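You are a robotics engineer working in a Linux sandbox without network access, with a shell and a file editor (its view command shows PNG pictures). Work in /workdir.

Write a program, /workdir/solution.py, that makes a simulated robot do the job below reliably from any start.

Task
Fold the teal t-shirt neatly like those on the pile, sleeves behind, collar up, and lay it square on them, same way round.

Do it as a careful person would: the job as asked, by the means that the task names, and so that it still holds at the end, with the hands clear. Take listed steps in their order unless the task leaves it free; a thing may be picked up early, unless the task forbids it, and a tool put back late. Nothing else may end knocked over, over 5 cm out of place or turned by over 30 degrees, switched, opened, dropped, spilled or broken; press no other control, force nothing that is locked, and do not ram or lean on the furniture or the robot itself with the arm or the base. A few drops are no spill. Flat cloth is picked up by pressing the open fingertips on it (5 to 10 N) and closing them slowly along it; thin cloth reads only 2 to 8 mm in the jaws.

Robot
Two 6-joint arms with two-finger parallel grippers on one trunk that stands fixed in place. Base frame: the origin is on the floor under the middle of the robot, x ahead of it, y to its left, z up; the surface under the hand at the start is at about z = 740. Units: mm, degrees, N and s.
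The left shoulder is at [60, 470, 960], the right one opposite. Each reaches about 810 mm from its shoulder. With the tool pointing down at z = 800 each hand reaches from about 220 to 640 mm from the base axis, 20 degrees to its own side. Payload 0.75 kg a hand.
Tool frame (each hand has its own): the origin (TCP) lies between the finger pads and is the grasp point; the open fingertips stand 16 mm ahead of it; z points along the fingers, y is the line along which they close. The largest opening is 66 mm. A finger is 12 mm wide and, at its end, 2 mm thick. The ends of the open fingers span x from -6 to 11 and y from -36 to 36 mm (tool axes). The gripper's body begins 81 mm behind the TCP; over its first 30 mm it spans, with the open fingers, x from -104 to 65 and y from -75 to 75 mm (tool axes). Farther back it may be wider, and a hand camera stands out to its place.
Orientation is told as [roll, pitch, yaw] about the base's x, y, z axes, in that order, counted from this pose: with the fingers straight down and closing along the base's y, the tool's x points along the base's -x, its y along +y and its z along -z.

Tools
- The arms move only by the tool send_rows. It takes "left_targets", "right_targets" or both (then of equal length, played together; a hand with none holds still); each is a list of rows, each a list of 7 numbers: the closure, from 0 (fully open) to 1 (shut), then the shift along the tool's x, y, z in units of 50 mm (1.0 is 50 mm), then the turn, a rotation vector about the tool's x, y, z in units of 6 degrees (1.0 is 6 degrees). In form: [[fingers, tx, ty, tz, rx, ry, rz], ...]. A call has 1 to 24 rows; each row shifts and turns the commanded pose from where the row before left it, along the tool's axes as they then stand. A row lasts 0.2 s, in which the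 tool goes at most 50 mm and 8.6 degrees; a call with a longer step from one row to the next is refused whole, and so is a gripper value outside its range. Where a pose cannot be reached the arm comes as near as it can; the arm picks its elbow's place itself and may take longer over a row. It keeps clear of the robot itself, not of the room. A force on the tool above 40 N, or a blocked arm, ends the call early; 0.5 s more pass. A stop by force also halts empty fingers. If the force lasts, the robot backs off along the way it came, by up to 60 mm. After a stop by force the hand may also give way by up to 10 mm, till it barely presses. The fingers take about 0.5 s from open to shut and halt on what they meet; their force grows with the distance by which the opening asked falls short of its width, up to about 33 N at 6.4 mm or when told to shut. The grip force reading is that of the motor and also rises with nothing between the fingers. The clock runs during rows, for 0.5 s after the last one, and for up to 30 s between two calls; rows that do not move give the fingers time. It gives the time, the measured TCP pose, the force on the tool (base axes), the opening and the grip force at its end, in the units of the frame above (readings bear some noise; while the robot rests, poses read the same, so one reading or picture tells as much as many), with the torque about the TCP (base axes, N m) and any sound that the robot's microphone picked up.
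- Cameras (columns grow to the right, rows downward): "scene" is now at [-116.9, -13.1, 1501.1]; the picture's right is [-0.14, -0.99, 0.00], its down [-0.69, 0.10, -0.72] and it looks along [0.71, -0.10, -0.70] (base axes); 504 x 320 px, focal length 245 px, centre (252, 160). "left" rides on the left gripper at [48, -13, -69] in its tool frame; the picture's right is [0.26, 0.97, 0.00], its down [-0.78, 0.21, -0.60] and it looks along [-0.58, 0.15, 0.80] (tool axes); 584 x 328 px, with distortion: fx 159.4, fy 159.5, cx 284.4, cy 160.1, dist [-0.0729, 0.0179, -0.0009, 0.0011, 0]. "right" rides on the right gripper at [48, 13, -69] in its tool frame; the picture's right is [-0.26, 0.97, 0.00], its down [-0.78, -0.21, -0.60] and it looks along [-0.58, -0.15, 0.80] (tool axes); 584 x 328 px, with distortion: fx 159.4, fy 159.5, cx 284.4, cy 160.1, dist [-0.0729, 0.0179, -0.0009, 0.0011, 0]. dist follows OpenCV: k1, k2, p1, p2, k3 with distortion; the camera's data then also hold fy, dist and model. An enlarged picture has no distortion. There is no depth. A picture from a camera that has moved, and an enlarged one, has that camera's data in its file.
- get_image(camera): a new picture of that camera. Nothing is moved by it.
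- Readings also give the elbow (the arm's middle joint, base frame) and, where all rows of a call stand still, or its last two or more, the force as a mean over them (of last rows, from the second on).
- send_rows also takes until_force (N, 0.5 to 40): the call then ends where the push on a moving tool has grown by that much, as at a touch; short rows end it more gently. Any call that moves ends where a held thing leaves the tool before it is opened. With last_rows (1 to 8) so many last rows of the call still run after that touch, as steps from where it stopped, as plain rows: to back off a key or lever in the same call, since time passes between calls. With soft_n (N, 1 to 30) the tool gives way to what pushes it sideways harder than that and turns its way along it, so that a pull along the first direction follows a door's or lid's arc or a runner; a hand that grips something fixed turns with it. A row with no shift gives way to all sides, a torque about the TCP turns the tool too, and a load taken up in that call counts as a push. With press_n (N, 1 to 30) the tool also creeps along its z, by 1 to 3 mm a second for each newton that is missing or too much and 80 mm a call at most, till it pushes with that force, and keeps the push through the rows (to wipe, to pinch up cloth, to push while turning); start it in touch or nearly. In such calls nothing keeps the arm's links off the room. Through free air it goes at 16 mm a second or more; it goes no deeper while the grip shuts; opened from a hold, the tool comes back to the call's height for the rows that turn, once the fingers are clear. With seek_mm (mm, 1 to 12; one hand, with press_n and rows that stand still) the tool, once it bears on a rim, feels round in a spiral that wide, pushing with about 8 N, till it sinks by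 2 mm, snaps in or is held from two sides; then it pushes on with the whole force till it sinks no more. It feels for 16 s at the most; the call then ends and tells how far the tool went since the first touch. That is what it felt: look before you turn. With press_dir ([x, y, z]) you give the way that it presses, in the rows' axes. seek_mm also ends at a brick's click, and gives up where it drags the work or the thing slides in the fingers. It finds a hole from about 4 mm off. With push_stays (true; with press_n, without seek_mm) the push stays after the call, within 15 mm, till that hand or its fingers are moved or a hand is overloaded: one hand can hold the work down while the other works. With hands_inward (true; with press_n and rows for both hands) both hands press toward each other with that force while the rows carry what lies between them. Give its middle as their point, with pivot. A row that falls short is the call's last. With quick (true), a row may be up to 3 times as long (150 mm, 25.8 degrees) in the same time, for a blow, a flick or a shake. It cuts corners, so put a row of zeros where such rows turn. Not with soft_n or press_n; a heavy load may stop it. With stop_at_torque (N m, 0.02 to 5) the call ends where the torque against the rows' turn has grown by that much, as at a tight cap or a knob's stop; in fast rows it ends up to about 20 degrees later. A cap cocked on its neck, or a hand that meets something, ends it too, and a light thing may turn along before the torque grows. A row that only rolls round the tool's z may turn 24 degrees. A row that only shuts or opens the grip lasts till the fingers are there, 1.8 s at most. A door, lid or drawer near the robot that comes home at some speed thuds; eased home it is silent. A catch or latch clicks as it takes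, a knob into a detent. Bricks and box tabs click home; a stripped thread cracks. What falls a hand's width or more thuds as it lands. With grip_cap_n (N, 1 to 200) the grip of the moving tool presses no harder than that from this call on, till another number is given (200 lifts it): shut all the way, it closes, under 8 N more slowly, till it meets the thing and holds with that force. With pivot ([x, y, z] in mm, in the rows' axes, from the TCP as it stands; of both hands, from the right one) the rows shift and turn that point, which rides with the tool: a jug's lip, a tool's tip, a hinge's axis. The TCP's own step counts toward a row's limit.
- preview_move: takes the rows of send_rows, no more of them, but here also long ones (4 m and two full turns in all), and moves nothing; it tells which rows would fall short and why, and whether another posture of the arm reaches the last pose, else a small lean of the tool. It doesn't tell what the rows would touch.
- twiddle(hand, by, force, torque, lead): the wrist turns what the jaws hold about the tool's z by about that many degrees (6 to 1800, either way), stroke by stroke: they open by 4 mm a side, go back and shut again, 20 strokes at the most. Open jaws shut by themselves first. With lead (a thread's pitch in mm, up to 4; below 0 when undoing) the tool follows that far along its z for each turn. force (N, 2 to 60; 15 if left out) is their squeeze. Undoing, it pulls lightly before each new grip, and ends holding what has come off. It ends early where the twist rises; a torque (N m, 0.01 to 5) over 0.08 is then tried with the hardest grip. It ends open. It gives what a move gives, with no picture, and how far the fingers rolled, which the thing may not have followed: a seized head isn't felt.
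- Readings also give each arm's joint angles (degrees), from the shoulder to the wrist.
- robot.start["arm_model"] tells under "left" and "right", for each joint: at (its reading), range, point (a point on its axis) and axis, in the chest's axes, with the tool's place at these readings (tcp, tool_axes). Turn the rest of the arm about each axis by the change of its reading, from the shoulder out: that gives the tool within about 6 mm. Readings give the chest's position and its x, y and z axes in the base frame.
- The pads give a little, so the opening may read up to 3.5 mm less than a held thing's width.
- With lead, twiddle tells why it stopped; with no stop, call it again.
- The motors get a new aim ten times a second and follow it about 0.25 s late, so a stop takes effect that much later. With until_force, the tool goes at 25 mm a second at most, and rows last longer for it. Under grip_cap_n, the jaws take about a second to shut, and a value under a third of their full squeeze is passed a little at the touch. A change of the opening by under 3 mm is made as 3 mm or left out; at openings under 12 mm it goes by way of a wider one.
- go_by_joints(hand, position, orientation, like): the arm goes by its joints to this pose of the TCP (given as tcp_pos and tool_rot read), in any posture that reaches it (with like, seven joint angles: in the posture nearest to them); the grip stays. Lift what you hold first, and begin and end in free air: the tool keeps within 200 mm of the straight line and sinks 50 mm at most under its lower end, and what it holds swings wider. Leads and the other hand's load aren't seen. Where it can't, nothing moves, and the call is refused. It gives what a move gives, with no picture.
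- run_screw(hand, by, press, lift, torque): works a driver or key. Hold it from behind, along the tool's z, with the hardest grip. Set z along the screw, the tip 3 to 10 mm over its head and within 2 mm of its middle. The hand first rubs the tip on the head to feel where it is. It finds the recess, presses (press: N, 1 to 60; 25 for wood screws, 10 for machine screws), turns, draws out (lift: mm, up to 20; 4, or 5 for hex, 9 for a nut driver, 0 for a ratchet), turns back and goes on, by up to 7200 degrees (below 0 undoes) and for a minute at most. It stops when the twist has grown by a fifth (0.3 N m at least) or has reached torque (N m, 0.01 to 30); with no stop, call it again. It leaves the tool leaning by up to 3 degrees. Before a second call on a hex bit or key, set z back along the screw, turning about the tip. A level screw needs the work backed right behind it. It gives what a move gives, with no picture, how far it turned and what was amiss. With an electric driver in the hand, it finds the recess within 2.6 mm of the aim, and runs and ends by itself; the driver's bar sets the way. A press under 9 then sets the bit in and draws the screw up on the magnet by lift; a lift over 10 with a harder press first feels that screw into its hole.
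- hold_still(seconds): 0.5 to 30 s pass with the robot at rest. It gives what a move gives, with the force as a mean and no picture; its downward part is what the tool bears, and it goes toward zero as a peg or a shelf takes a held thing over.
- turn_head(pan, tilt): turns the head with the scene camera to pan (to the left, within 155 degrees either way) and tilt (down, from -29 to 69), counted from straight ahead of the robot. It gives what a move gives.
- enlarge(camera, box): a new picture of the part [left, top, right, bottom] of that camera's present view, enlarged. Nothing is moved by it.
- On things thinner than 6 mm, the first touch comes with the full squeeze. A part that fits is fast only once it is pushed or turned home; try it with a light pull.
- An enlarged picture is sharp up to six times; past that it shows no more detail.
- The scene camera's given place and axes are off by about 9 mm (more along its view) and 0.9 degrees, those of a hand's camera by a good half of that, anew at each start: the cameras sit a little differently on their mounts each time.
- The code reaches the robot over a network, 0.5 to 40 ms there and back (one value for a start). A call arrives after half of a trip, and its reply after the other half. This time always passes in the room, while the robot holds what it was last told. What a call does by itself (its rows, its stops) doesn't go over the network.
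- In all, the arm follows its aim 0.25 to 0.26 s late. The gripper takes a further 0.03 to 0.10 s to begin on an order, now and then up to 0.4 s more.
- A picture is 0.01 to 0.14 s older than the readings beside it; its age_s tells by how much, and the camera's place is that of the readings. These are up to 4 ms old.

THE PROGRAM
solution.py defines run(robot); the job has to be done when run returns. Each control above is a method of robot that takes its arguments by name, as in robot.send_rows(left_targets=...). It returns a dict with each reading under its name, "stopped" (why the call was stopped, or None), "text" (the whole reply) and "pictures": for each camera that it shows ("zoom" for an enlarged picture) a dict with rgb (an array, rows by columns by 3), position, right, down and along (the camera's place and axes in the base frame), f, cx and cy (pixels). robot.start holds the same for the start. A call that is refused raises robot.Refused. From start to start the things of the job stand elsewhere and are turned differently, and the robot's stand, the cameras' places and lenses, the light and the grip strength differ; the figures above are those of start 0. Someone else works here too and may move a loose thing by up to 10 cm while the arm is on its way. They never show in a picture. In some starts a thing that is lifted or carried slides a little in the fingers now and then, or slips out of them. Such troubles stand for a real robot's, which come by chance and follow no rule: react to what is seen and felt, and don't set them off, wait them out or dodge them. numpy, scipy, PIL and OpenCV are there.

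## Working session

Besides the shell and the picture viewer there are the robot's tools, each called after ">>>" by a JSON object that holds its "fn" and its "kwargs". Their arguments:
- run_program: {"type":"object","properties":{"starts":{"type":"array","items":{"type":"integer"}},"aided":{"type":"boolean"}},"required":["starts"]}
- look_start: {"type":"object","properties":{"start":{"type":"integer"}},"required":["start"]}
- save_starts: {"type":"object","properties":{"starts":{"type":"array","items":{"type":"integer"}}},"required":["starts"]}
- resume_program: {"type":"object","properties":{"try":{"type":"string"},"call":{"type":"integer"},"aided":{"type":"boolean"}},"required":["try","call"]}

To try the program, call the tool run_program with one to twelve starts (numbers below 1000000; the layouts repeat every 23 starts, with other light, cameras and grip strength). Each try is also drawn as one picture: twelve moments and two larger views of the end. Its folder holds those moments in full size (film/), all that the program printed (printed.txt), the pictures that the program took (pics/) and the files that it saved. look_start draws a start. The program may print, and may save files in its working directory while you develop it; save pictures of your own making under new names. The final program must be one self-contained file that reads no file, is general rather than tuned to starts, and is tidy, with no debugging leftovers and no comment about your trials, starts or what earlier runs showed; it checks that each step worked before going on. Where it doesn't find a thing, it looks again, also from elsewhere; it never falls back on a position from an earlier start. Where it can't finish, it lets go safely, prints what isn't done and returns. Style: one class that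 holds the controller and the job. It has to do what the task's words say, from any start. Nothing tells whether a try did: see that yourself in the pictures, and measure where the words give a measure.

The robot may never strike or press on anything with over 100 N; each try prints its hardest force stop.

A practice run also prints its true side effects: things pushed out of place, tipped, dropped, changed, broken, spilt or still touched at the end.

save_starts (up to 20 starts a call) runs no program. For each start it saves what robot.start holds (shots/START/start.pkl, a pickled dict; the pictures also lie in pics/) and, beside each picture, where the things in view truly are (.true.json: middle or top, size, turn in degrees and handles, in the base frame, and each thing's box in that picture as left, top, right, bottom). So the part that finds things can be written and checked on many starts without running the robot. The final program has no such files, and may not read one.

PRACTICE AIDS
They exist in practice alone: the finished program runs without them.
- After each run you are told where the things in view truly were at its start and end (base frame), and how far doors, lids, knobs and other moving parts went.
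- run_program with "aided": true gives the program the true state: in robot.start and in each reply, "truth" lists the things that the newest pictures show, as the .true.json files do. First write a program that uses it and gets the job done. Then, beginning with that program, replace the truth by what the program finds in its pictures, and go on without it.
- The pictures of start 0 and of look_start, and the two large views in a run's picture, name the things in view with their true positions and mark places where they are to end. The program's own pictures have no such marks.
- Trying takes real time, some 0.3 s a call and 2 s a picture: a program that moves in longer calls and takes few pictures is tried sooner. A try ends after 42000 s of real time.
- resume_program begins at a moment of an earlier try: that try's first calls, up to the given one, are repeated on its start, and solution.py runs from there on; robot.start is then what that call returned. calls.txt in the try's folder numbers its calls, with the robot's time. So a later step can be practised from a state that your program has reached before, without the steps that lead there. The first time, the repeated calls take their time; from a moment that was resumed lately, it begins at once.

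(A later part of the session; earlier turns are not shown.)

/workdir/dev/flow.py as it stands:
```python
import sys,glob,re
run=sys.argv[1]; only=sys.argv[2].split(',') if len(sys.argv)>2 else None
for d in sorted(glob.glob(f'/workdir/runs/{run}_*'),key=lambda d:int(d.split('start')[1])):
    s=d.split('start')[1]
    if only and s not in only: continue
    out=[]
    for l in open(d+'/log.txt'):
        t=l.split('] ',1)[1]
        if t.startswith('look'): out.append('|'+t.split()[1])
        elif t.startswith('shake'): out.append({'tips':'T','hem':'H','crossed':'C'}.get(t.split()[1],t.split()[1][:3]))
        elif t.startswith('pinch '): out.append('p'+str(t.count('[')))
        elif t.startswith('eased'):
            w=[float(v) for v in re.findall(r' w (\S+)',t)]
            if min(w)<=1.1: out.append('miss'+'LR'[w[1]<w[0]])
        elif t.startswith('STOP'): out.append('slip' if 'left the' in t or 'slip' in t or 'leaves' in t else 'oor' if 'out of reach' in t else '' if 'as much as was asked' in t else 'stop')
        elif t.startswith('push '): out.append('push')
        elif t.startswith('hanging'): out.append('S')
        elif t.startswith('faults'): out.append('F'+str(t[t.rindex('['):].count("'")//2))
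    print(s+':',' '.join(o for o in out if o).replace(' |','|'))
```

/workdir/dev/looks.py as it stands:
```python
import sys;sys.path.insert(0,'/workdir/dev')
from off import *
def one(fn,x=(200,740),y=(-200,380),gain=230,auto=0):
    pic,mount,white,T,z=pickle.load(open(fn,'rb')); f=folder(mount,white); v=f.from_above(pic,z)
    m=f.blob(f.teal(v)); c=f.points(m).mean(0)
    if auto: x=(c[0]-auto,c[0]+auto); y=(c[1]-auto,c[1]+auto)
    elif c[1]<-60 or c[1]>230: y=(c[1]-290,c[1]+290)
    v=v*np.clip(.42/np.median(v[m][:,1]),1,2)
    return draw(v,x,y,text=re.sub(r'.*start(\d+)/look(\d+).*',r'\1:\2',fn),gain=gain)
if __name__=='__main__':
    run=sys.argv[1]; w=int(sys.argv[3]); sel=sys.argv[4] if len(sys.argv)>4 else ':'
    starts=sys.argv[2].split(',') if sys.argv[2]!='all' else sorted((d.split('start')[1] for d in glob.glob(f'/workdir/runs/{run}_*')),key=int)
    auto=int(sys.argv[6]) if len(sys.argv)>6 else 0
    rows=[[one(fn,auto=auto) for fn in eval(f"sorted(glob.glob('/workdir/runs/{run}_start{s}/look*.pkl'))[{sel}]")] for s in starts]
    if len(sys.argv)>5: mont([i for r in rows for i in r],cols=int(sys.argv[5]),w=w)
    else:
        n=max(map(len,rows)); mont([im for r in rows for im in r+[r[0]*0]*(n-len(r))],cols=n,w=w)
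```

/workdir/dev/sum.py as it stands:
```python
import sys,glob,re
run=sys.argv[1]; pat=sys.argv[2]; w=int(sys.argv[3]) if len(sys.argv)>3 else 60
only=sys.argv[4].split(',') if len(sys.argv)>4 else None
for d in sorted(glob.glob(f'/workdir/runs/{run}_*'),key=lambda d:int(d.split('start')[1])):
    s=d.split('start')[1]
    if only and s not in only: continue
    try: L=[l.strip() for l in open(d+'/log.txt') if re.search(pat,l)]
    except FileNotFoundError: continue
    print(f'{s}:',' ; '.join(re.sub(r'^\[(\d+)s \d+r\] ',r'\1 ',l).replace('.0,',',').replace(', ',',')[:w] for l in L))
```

View /workdir/pics/a.png

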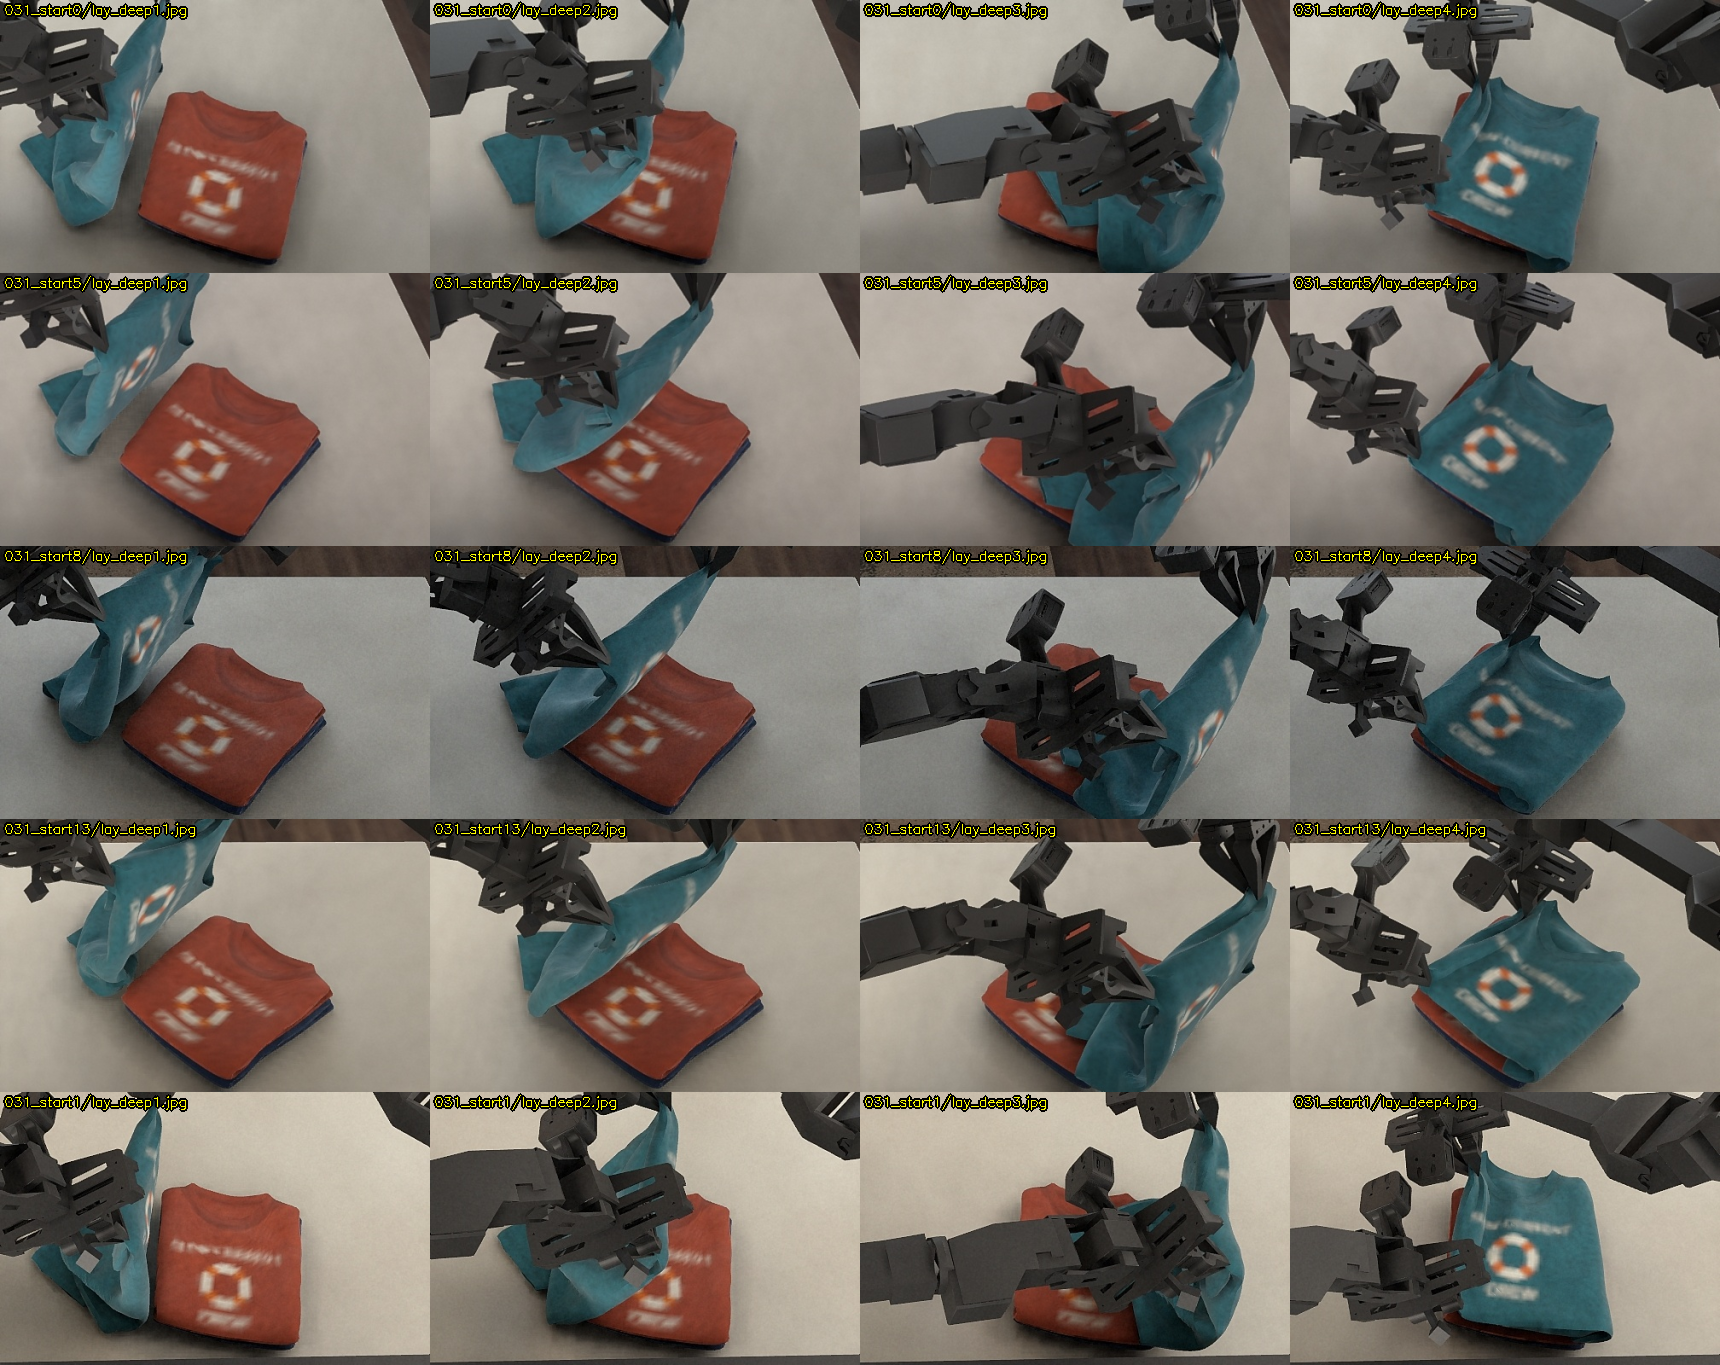

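```bash
cd /workdir && python3 dev/flow.py 033; python3 dev/looks.py 033 10 330; python3 dev/sum.py 033 'shake|pinch |fit|STOP stopped in row . .(right|left) hand.: the held|taut' 150 10 | tr ';' '\n' | cut -c1-170
```

```text
0: |1 T p2|2 H p2|3 p2 oor|4 push|5 p2 S|6|7|8|9 F2 push|10
1: |1 T p2|2 H p2|3 p2 oor|4 push|5 p2 S|6|7 F0 push|8
3: |1 T p2|2 H p2|3 p2 oor|4 push|5 p2 S|6 oor|7 F0 push|8
4: |1 T p2|2 H p2|3 p2 oor|4 push|5 p2 S oor|6|7|8 F0 push|9
5: |1 T p2|2 H p2|3 p2 oor|4 push|5 p2 S|6|7|8 F1 push|9
6: |1 T p2|2 H p2|3 p2 oor|4 push|5 p2 S|6|7 F0 push|8
8: |1 T p2|2 H p2|3 p2 oor|4 push|5 p2 S|6|7 oor|8|9 F4 push|10
9: |1 T p2|2 H p2|3 H p2|4 p2 oor|5 push|6 p2 S|7|8|9 oor|10 F1 push|11
10: |1 p1 missR|2 T p2|3 H p2|4 T p2|5 T p2|6 T p2|7 H p2|8 T p2|9 H p2
13: |1 T p2|2 H p2|3 p2 oor|4 push push|5 p2 S|6|7 F0 push|8
15: |1 T p2|2 H p2|3 p2 oor|4 push|5 p2 S|6 oor|7 F0 push|8
16: |1 T p2|2 H p2|3 p2 oor|4 push|5 p2 S|6 oor|7 F0 push|8 push|9
10: 16 fit [590,147.1,120.4,-35.8] mean 18.200000762939453 [19,5,0,-1,-13,-26,-5,3,5,15,32] [38,16,1,-12,-8,-2,0,-8,2,22,47] [81,76] 
 16 fit [530.5,245.2,121.7,-152.3] mean 66.30000305175781 [108,99,90,88,74,67,69,81,84,95,108] [39,17,2,-11,-8,-1,3,-5,3,23,47] [149,127,104,83,68,64,5 
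 16 pinch [647,140,-45,27.0] 
 35 fit [550.5,140,170,-17.7] mean 16.600000381469727 [0,10,0,-18,-13,-17,-16,0,2,0,3] [42,18,-4,-5,-4,-3,-3,-3,1,19,45] [87,87] 
 35 fit [512.9,167.4,67.3,-93.5] mean 64.19999694824219 [75,61,56,51,37,23,18,24,32,31,43] [55,28,2,2,-5,-23,-26,1,7,16,38] [164,139,121,104,94,75,58,1 
 35 shake tips {'left': array([487.5460387,274.3457801]),'right': array([480.61674964, 65.75956548])} 0 
 35 pinch [488,261,-93.4,3.0] [477,75,64.1,33.0] 
 54 taut 204.4 
 55 taut 206.7 
 67 fit [495,71.8,-0,-163.3] mean 3.0 [0,0,0,2,15,21,0,4,0,0,0] [2,1,-2,-2,-2,-3,-2,-1,1,3,6] [-2,-3] 
 67 fit [492.8,109.5,83.8,-201.6] mean 14.800000190734863 [2,-22,-44,-21,-3,2,6,17,12,4,-6] [-7,-35,-21,4,8,5,3,-2,-5,-8,0] [75,49,26,17,11,7,4,25,17,1 
 67 shake hem {'left': array([341.,233.]),'right': array([338.,-78.])} 2 
 67 pinch [355,217,-0.6,0.0] [352,-67,-0.6,0.0] 
 80 taut 156.0 
 95 fit [549.6,55.9,-5.9,-267.4] mean 4.300000190734863 [0,0,0,1,0,0,0,0,0,0,0] [37,12,-6,0,5,9,9,2,-4,-6,-7] [0,5] 
 95 fit [555.5,89.2,-0,-266.2] mean 10.0 [-10,-4,10,14,-2,-10,-4,9,8,5,2] [22,-1,-18,-10,-1,3,8,0,1,0,3] [21,1,0,5,11,17,22,46,30,18,6,-4,-12,-19] 
 95 shake tips {'left': array([688.94005462, 79.79115024]),'right': array([303.,-93.])} 2 
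 95 pinch [653,102,-30.2,36.0] [336,-28,22.3,0.0] 
 110 taut 196.1 
 112 taut 193.4 
 128 fit [553.4,38.1,-177.1,-90.6] mean 9.300000190734863 [10,5,1,-6,-18,-31,-42,-26,-4,2,16] [1,27,14,-1,0,1,-1,2,2,0,-2] [-10,-4] 
 128 fit [546.7,174,78.3,-268.5] mean 20.299999237060547 [47,28,7,-4,-5,-3,4,7,4,-4,-1] [-15,-40,-40,-28,-17,-6,6,16,25,35,44] [61,34,9,15,25,36,47,8,- 
 128 shake tips {'right': array([366.37380355, -3.08442679]),'left': array([634.25838198,250.37080901])} 2 
 128 pinch [380,-1,45.8,0.0] [623,249,38.3,12.0] 
 142 taut 183.5 
 144 taut 186.7 
 156 fit [543.4,45.3,176.6,-116.4] mean 5.099999904632568 [0,0,6,10,0,0,0,-5,-9,-13,0] [4,3,3,1,2,0,1,-2,-2,-5,-10] [-1,-42] 
 156 fit [558.1,160.3,82,-259.9] mean 14.300000190734863 [29,9,-5,-2,-1,-16,-4,8,6,-1,0] [-9,-10,-7,-4,-1,2,3,4,4,2,7] [34,23,20,23,26,30,32,13,15,24,3 
 156 shake tips {'left': array([379.89931484,250.15825081]),'right': array([ 647.59522973,-123.70238514])} 2 
 156 pinch [390,246,-54.7,0.0] [647,-117,27.8,30.0] 
 170 taut 248.2 
 182 fit [451.9,71.1,-183.3,-141.3] mean 6.900000095367432 [10,0,5,5,0,-5,-9,-9,-11,-2,3] [10,7,5,2,-3,-5,-5,-3,-2,0,-2] [-1,-59] 
 182 fit [487.3,156.8,77.8,-222.9] mean 16.299999237060547 [38,16,-6,-29,-45,-32,-15,7,19,24,30] [-17,-23,-13,-2,10,22,14,3,-1,-2,-3] [55,29,14,9,7,3,4 
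 182 shake hem {'left': array([413.,264.]),'right': array([306.,-35.])} 2 
 182 pinch [427,249,-21.6,0.0] [320,-21,-21.6,0.0] 
 195 taut 156.0 
 209 fit [413.8,128.5,158.2,-258.7] mean 3.200000047683716 [2,0,0,-5,-5,-8,-5,5,10,7,2] [-5,-2,-1,1,1,1,1,1,2,0,-3] [-2,7] 
 209 fit [405.5,126.1,156.6,-266.0] mean 4.800000190734863 [4,2,0,-5,-8,-15,-7,13,19,17,13] [-2,5,3,2,2,1,0,-1,-1,-4,-7] [5,-3,-3,-1,1,3,5,10,3,2,2,2,2 
 209 shake tips {'right': array([265.,-43.]),'left': array([417.,311.])} 2 
 209 pinch [279,-28,67.3,0.0] [414,294,-112.7,0.0] 
 225 taut 220.7 
 237 fit [479.6,75.5,0.3,-193.7] mean 1.7000000476837158 [0,0,0,5,0,0,0,2,0,-3,-5] [0,0,3,3,1,1,0,-2,-1,-2,-4] [-3,-4] 
 237 fit [441.7,115.6,90.2,-199.8] mean 10.0 [-36,-11,4,12,5,3,6,14,9,0,-7] [-15,-12,5,3,2,1,0,-2,-2,-3,-5] [74,44,14,3,0,3,3,17,11,9,5,-4,-7,-8] 
 237 shake hem {'left': array([283.,217.]),'right': array([287.,-89.])} 2 
 237 pinch [299,205,1.2,0.0] [305,-73,1.2,0.0] 
 251 taut 156.0
```

View /workdir/pics/a.png

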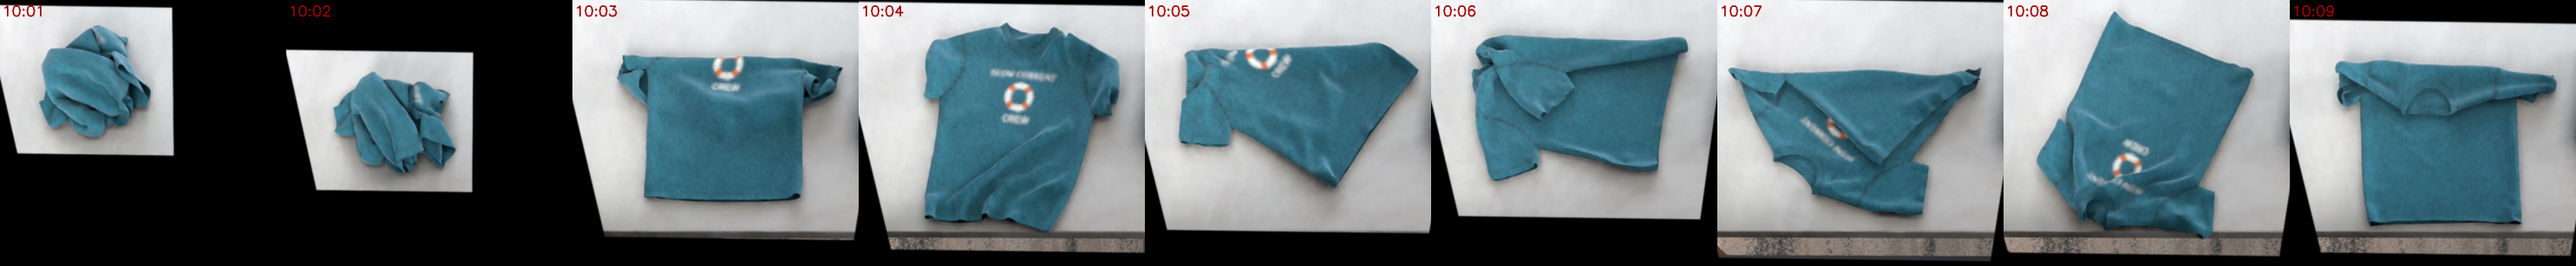

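```bash
cd /workdir && sed -n '/^\[67s/,/^\[95s/p' runs/033_start10/log.txt | cut -c1-330; grep table runs/033_start10/log.txt; python3 dev/looks.py 033 10 600 2:4; cp pics/a.png pics/b.png; python3 dev/looks.py 033 all 300 2:3 6
```

```text
[67s 771r] look 3 area 98277 print 888 {'centre': [516.0, 64.0, 747.0], 'corners': [[622.0, 278.0, 751.0], [340.0, 234.0, 742.0], [339.0, -87.0, 751.0], [600.0, -157.0, 753.0]], 'top_z': 773.0, 'own_corners': [[340.0, 234.0, 742.0], [339.0, -87.0, 751.0], [565.0, -152.0, 758.0], [571.0, 280.0, 752.0]], 'lies_open': 0.69, 'neck':
[67s 771r] fit [495.0, 71.8, -0.0, -163.3] mean 3.0 [0, 0, 0, 2, 15, 21, 0, 4, 0, 0, 0] [2, 1, -2, -2, -2, -3, -2, -1, 1, 3, 6] [-2, -3]
[67s 771r] fit [492.8, 109.5, 83.8, -201.6] mean 14.800000190734863 [2, -22, -44, -21, -3, 2, 6, 17, 12, 4, -6] [-7, -35, -21, 4, 8, 5, 3, -2, -5, -8, 0] [75, 49, 26, 17, 11, 7, 4, 25, 17, 15, 12, 10, 13, 14]
[67s 772r] pile [534.4, -297.1] -11.3 [217.9, 175.3] None None
[67s 772r] shake hem {'left': array([341., 233.]), 'right': array([338., -78.])} 2
[67s 772r] pinch [355.0, 217.0, -0.6, 0.0] [352.0, -67.0, -0.6, 0.0]
[73s 782r] near | l [354, 216, 746] err [-3, -1, -1] F [-1, 0, 6] w 45.6 g 0 | r [350, -72, 740] err [-3, -10, -7] F [-1, -4, 1] w 46.3 g 0
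[74s 798r] pressed | l [355, 216, 746] err [-2, -1, 2] F [-2, 1, 11] w 45.4 g 0 | r [353, -68, 738] err [0, -5, 2] F [-2, -4, 10] w 46.1 g 0
[75s 822r] pinched | l [355, 214, 744] err [-2, -2, 2] F [0, 0, 7] w 3.2 g 33 | r [351, -63, 738] err [-2, 0, 3] F [-1, -1, 7] w 2.9 g 33
[76s 839r] eased | l [355, 214, 744] err [-2, -2, -2] F [1, -3, 6] w 3.2 g 33 | r [351, -63, 738] err [-2, -1, -1] F [2, 2, 4] w 2.9 g 33
[79s 886r] carried | l [379, 200, 1177] err [-1, -3, -5] F [-4, 0, -4] w 3.2 g 33 | r [377, -74, 1167] err [-3, 10, -14] F [3, 7, 3] w 2.9 g 33
[80s 908r] carried | l [376, 203, 1173] err [-4, -13, -4] F [1, -6, 1] w 3.2 g 33 | r [373, -83, 1171] err [-7, 13, -15] F [2, 8, 2] w 2.9 g 33
[80s 908r] taut 156.0
[83s 949r] carried | l [695, 199, 1159] err [-5, -14, -20] F [-3, -1, 0] w 3.1 g 33 | r [692, -79, 1169] err [-8, 14, -11] F [-3, 0, 0] w 2.9 g 34
[88s 1019r] carried | l [298, 206, 761] err [-5, -7, -9] F [2, -8, -2] w 3.2 g 32 | r [296, -87, 759] err [-7, 6, -2] F [2, 9, -2] w 2.8 g 33
[95s 1063r] look 4 area 126215 print 5138 {'centre': [497.0, 64.0, 745.0], 'corners': [[292.0, 242.0, 751.0], [265.0, -10.0, 753.0], [613.0, -146.0, 756.0], [652.0, 225.0, 755.0]], 'top_z': 773.0, 'own_corners': [[292.0, 242.0, 751.0], [268.0, -10.0, 743.0], [570.0, -125.0, 741.0], [598.0, 230.0, 741.0]], 'lies_open': 0.87, 'nec
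[6s 7r] table 263.0 900.0 -518.0 601.0 [158.0, 157.0, 152.0]
```

View /workdir/pics/b.png

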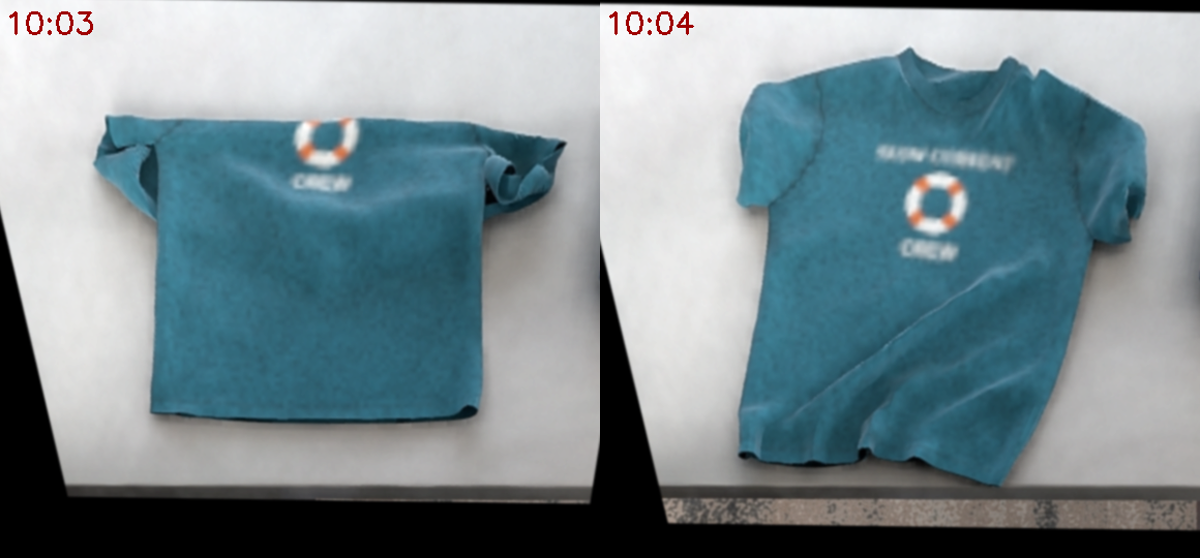

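View /workdir/pics/a.png

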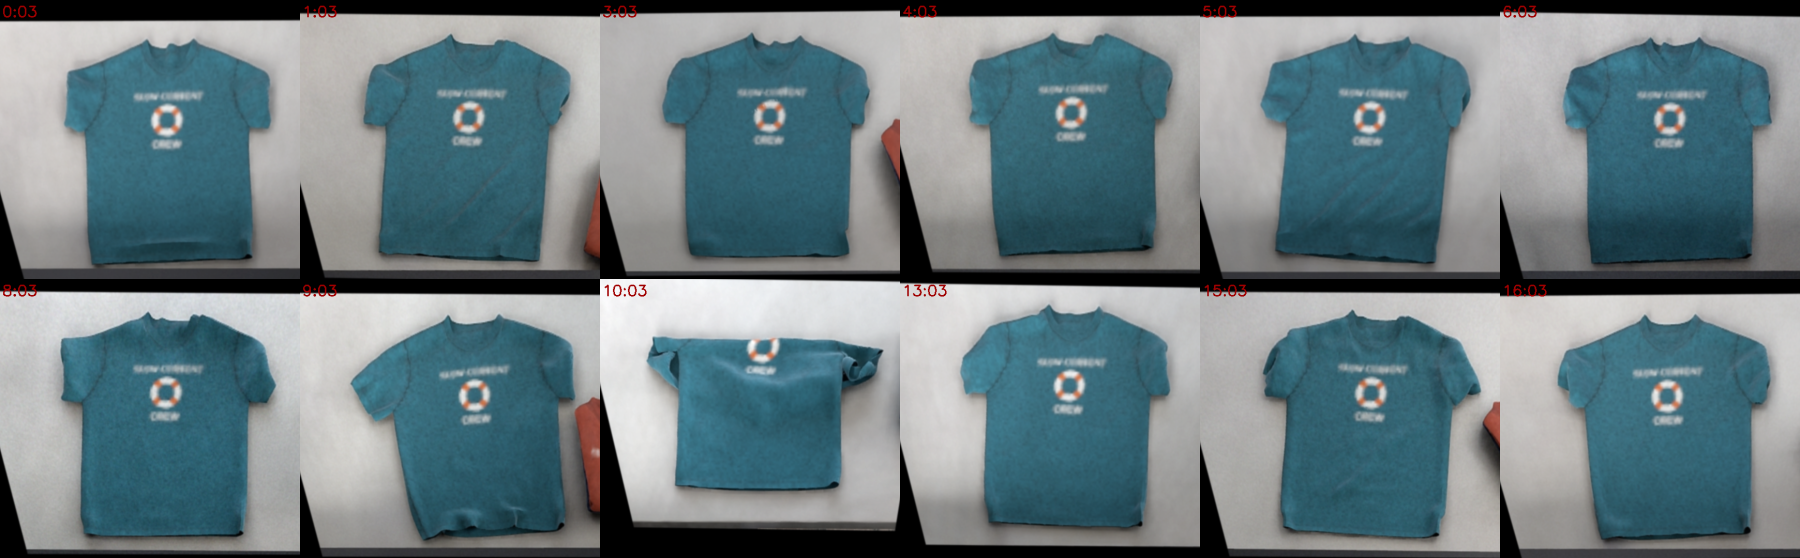

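```bash
cd /workdir && wc -l dev/src/* && cat dev/src/a_head.py dev/src/b_move.py
```

```text
  142 dev/src/a_head.py
   67 dev/src/b_move.py
  144 dev/src/c_see.py
  126 dev/src/d_pile.py
  105 dev/src/e_shirt.py
  135 dev/src/f_hold.py
  236 dev/src/g_job.py
  955 total
"""Folds the teal t-shirt and lays it on the pile of folded shirts.

Lengths are in mm and angles in degrees, in the base frame. A hand's place is that of its
fingertips. Left and right of the shirt are as seen with its front up and its collar far.
"""
import itertools
import re
from contextlib import suppress
from types import SimpleNamespace
import time  #DEV

import cv2
import numpy as np
from scipy.ndimage import map_coordinates
from scipy.optimize import least_squares
from scipy.spatial.transform import Rotation

HANDS = ('left', 'right')
SIDE = {'left': 1., 'right': -1.}
SHOULDER = {'left': np.array([60., 470., 960.]), 'right': np.array([60., -470., 960.])}
PARK = {'left': np.array([300., 640., 1034.]), 'right': np.array([300., -640., 1034.])}
DOWN = np.diag([-1., 1., -1.])      # tool axes with the fingers straight down
TIP = 16.                           # from the TCP to the fingertips
WRIST = 216.                        # from the wrist to the fingertips
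ARM = 606.                          # from the shoulder to the wrist, stretched out
JAWS = 66.
GRIPPER = np.array(list(itertools.product((-104., 65.), (-75., 75.), (-97., -130.))))    # its body, from the fingertips
TABLE = 740.
NEAREST = 232.                      # fingertips stay this far ahead, clear of the robot's deck
HEAD_POSES = ((0., 50.), (-25., 55.), (25., 55.), (0., 62.))
MAP_ORIGIN = np.array([140., -620.])    # views from above: row = x, column = y, 1 mm a pixel
MAP_SHAPE = (760, 1240)
PILE_HEIGHT = 42.
PILE_SIZE = np.array([229., 189.])
PILE_GYRATION = 105.
STAND_OFF = 38.                     # from where a pushing hand comes down to where it meets the pile
PACKET_LEVEL = TABLE + PILE_HEIGHT + 18     # where the folded shirt is widest when it lies on the pile
BODY = 156.                         # half the width of the shirt's body
FOLD = 90.                          # from the shirt's centre line to each side fold
HEM = -293.                         # along the shirt, from the middle of its print
CREASE = -73.                       # where the hands lift the shirt to halve it
HALVED = -86.                       # where the rounded edge of that fold then lies
COLLAR = 133.
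SHOULDER_LINE = ((0, 40, 52, 132, 160), (COLLAR - 13, COLLAR - 8, COLLAR, COLLAR - 33, COLLAR - 42))
# The hands' way over the pile: how far left of its middle and how high. Going right, the hanging shirt is drawn
# over the pile's edge, which smooths it and tucks its right side under; coming back lays its front on top.
LAY = (((215, 205), (120, 140)), ((20, 145),), ((-113, 190), (-113, 140)), ((-60, 124), (15, 56), (32, 42), (76, 22)))
LIFT = ((45, 150), (75, 300))
STEPS = 30                          # looks and moves for one fold, at most
ATTEMPTS = 3
STEPS, ATTEMPTS = 9, 1  #DEV


def run(robot):
    ShirtFolder(robot).run()


class ShirtFolder:
    def __init__(self, robot):
        self.robot = robot
        self.reply = robot.start
        self.aim = {h: self.measured(h) for h in HANDS}
        self.opening = {h: JAWS for h in HANDS}
        self.yaw = {}                   # of each holding hand, from the line between the hands
        self.misses = 0
        self.ends = []                  # where the shirt was last let go, the newer tip first
        self.head = None
        self.overview = None
        self.mount = np.zeros(6)
        self.white = np.ones(3)
        self.table = np.ones(MAP_SHAPE, bool)
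        self.near = NEAREST
        self.pile = None                # its middle and the azimuth of its collar
        self.home = None                # the same before it was first pushed
        self.t0 = time.time(); self.truth = []; self.shots = 0  #DEV

    def log(self, *a):  #DEV
        a = [np.round(v, 1).tolist() if isinstance(v, (np.ndarray, np.floating, float)) else v for v in a]  #DEV
        with open('log.txt', 'a') as f: print(f"[{self.reply['time_s']:.0f}s {time.time() - self.t0:.0f}r]", *a, file=f)  #DEV

    def say(self, tag):  #DEV
        self.log(tag, *[f"| {h[0]} {np.round(self.measured(h)[0]).astype(int).tolist()} err {np.round(self.measured(h)[0] - self.aim[h][0]).astype(int).tolist()} F {np.round(self.reply[h + '_contact_force']).astype(int).tolist()} w {self.reply[h + '_grip_width']} g {self.reply[h + '_gripper_force']:.0f}" for h in HANDS])  #DEV

    def true(self, name):  #DEV
        return next(({k: np.array(v).tolist() for k, v in t.items() if k in ('centre', 'yaw', 'own_corners', 'neck', 'lies_open', 'top_z', 'corners')} for t in self.truth if name in t['name']), None)  #DEV

    def sketch(self, tag, view, points=(), lines=()):  #DEV
        im = np.clip(view * 215, 0, 255).astype(np.uint8)[:, :, ::-1].copy()  #DEV
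        px = lambda p: tuple(int(v) for v in (np.asarray(p)[:2] - MAP_ORIGIN)[::-1])  #DEV
        for l in lines: cv2.polylines(im, [np.array([px(p) for p in l])], True, (0, 255, 255), 1)  #DEV
        for p in points: cv2.circle(im, px(p), 5, (0, 0, 255), -1)  #DEV
        self.shots += 1; cv2.imwrite(f'v{self.shots:02d}_{tag}.jpg', im[::-1, ::-1])  #DEV

    # ---------------------------------------------------------------- geometry

    @staticmethod
    def way(azimuth):
        return np.array([np.cos(np.radians(azimuth)), np.sin(np.radians(azimuth))])

    @staticmethod
    def azimuth(vector):
        return float(np.degrees(np.arctan2(vector[1], vector[0])))

    @staticmethod
    def wrap(angle, period=360.):
        return (angle + period / 2) % period - period / 2

    def frame(self, azimuth):
        """Rows: the given direction and the one to its left."""
        return np.array([self.way(azimuth), self.way(azimuth + 90)])

    def tilt(self, toward, angle):
        """The turn that makes fingers which point down point toward an azimuth."""
        return Rotation.from_rotvec(np.array([*self.way(toward - 90), 0]) * np.radians(angle)).as_matrix()

    def tool(self, yaw, lean=0.):
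        """Tool axes for jaws that close level and across the azimuth yaw."""
        return self.tilt(yaw, lean) @ Rotation.from_euler('z', yaw, degrees=True).as_matrix() @ DOWN

    @staticmethod
    def strain(hand, place, fingers):
        """How far the arm is past its limits with the fingers pointing these ways; below 0 it is at ease."""
        wrist = place - WRIST * fingers - SHOULDER[hand]
        level, length = np.linalg.norm(wrist[..., :2], axis=-1), np.linalg.norm(wrist, axis=-1)
        rise, elbow = np.degrees([np.arctan2(wrist[..., 2], level), np.arccos(np.minimum(1, length / ARM))])
        dip = np.degrees(np.arctan2(-fingers[..., 2], (fingers[..., :2] * wrist[..., :2]).sum(-1) / level))
        bend = dip + rise - elbow
        return np.max([length - ARM + 18, 4 * (12.5 - rise - elbow), 2 * (14 - bend), 2 * (bend - 120)], 0)

    def gap(self, poses):
        """The room between the two grippers' bodies."""
        left, right = (place + GRIPPER @ axes.T for place, axes in (poses[h] for h in HANDS))
        ways = self.way(np.arange(0, 360, 5))
        return ((left[:, :2] @ ways).min(0) - (right[:, :2] @ ways).max(0)).max()

    def pose(self, hand, place, axes):
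        """The asked pose, with the tool tilted from or toward the shoulder as far as the arm needs."""
        place, angles = np.array(place, float), np.arange(-45, 88)
        tilts = self.tilt(self.azimuth(place - SHOULDER[hand]), angles[:, None]) @ axes
        strain = np.maximum(self.strain(hand, place, tilts[..., 2]), 1000 * (tilts[:, 2, 2] + .05))
        return place, tilts[np.argmin(100 * strain.clip(0) + np.abs(angles))]

    # ---------------------------------------------------------------- moving

    def measured(self, hand):
        axes = Rotation.from_euler('xyz', self.reply[hand + '_tool_rot'], degrees=True).as_matrix() @ DOWN
        return np.array(self.reply[hand + '_tcp_pos']) + TIP * axes[:, 2], axes

    def move(self, *legs, step=48., rows=1, opening=None, gently=False, **options):
        """Goes through the legs, each a dict of hand: pose. False if the robot stopped early or fell well short."""
        hands = [h for h in HANDS if any(h in leg for leg in legs)]
        at = {h: (self.aim[h][0] - TIP * self.aim[h][1][:, 2], self.aim[h][1]) for h in hands}
        table = {h: [] for h in hands}
        for leg in legs:
            self.aim.update(leg)
            shift = {h: self.aim[h][0] - TIP * self.aim[h][1][:, 2] - at[h][0] for h in hands}
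            turn = {h: Rotation.from_matrix(at[h][1].T @ self.aim[h][1]).as_rotvec() for h in hands}
            count = int(np.ceil(max(rows, *(np.linalg.norm(v) / step for v in shift.values()),
                                    *(np.degrees(np.linalg.norm(v)) / 8.4 / max(1, step / 50) for v in turn.values()))))
            for h, _ in itertools.product(hands, range(count)):
                place, axes = at[h]
                table[h].append(np.r_[axes.T @ shift[h] / 50, np.degrees(turn[h]) / 6] / count)
                at[h] = place + shift[h] / count, axes @ Rotation.from_rotvec(turn[h] / count).as_matrix()
        for h in hands:
            before, self.opening[h] = self.opening[h], self.opening[h] if opening is None else opening
            openings = np.linspace(before if gently else self.opening[h], self.opening[h], len(table[h]) + 1)[1:]
            table[h] = np.c_[1 - openings / JAWS, table[h]].tolist()
        shortfalls = []
        for first in range(0, len(table[hands[0]]), 24):
            self.reply = self.robot.send_rows(**{h + '_targets': table[h][first:first + 24] for h in hands}, **options)
            shortfalls += map(float, re.findall(r'short by ([\d.]+) mm', self.reply['text']))
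            if self.reply['stopped'] or 'out of reach' in self.reply['text']: self.log('STOP', (self.reply['stopped'] or '')[:110], [l[:150] for l in self.reply['text'].split('\n') if 'out of reach' in l])  #DEV
            failed = self.reply['stopped'] or max(shortfalls, default=0) > 12
            if failed:
                break
        if failed or shortfalls:
            self.aim.update({h: self.measured(h) for h in hands})
        return not failed

    def shifted(self, hands, by):
        return {h: (self.aim[h][0] + by, self.aim[h][1]) for h in hands}

    def park(self, hands=HANDS):
        """Lifts the hands and takes them out of the camera's way."""
        raised = {h: self.pose(h, np.maximum(self.aim[h][0], [-np.inf, -np.inf, TABLE + 150]), self.aim[h][1]) for h in hands}
        self.move(raised, {h: (PARK[h], DOWN) for h in hands})
        for h in hands:
            with suppress(self.robot.Refused):
                self.reply = self.robot.go_by_joints(hand=h, position=(PARK[h] + [0, 0, TIP]).tolist(), orientation=[0, 0, 0])
                self.aim[h] = PARK[h], DOWN

    def touch_down(self, goals, opening, force):
        """Sets the fingertips down at the goals, hand: (place, axes), and presses."""
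        poses = {h: self.pose(h, *goal) for h, goal in goals.items()}
        self.move({h: self.pose(h, place + [0, 0, 130], axes) for h, (place, axes) in poses.items()},
                  {h: (place + [0, 0, 40], axes) for h, (place, axes) in poses.items()}, opening=opening)
        lag = {h: np.clip(self.aim[h][0] - self.measured(h)[0], -12, 12) * [1, 1, 0] for h in goals}
        self.move({h: (place + lag[h] + [0, 0, 7 + 14 * np.linalg.norm(axes[:2, 2])], axes) for h, (place, axes) in poses.items()}, rows=3)
        self.say('near')  #DEV
        for _ in range(6):
            heights = {h: self.measured(h)[0][2] for h in goals}
            self.move(self.shifted(goals, [0, 0, -2.5]), rows=3, press_n=force)
            for h in goals:
                place, axes = self.aim[h]
                self.aim[h] = place + axes[:, 2] * (self.measured(h)[0][2] - 2 - place[2]) / axes[2, 2], axes
            if all(heights[h] - self.measured(h)[0][2] < 4 for h in goals):
                break
        self.say('pressed')  #DEV
```

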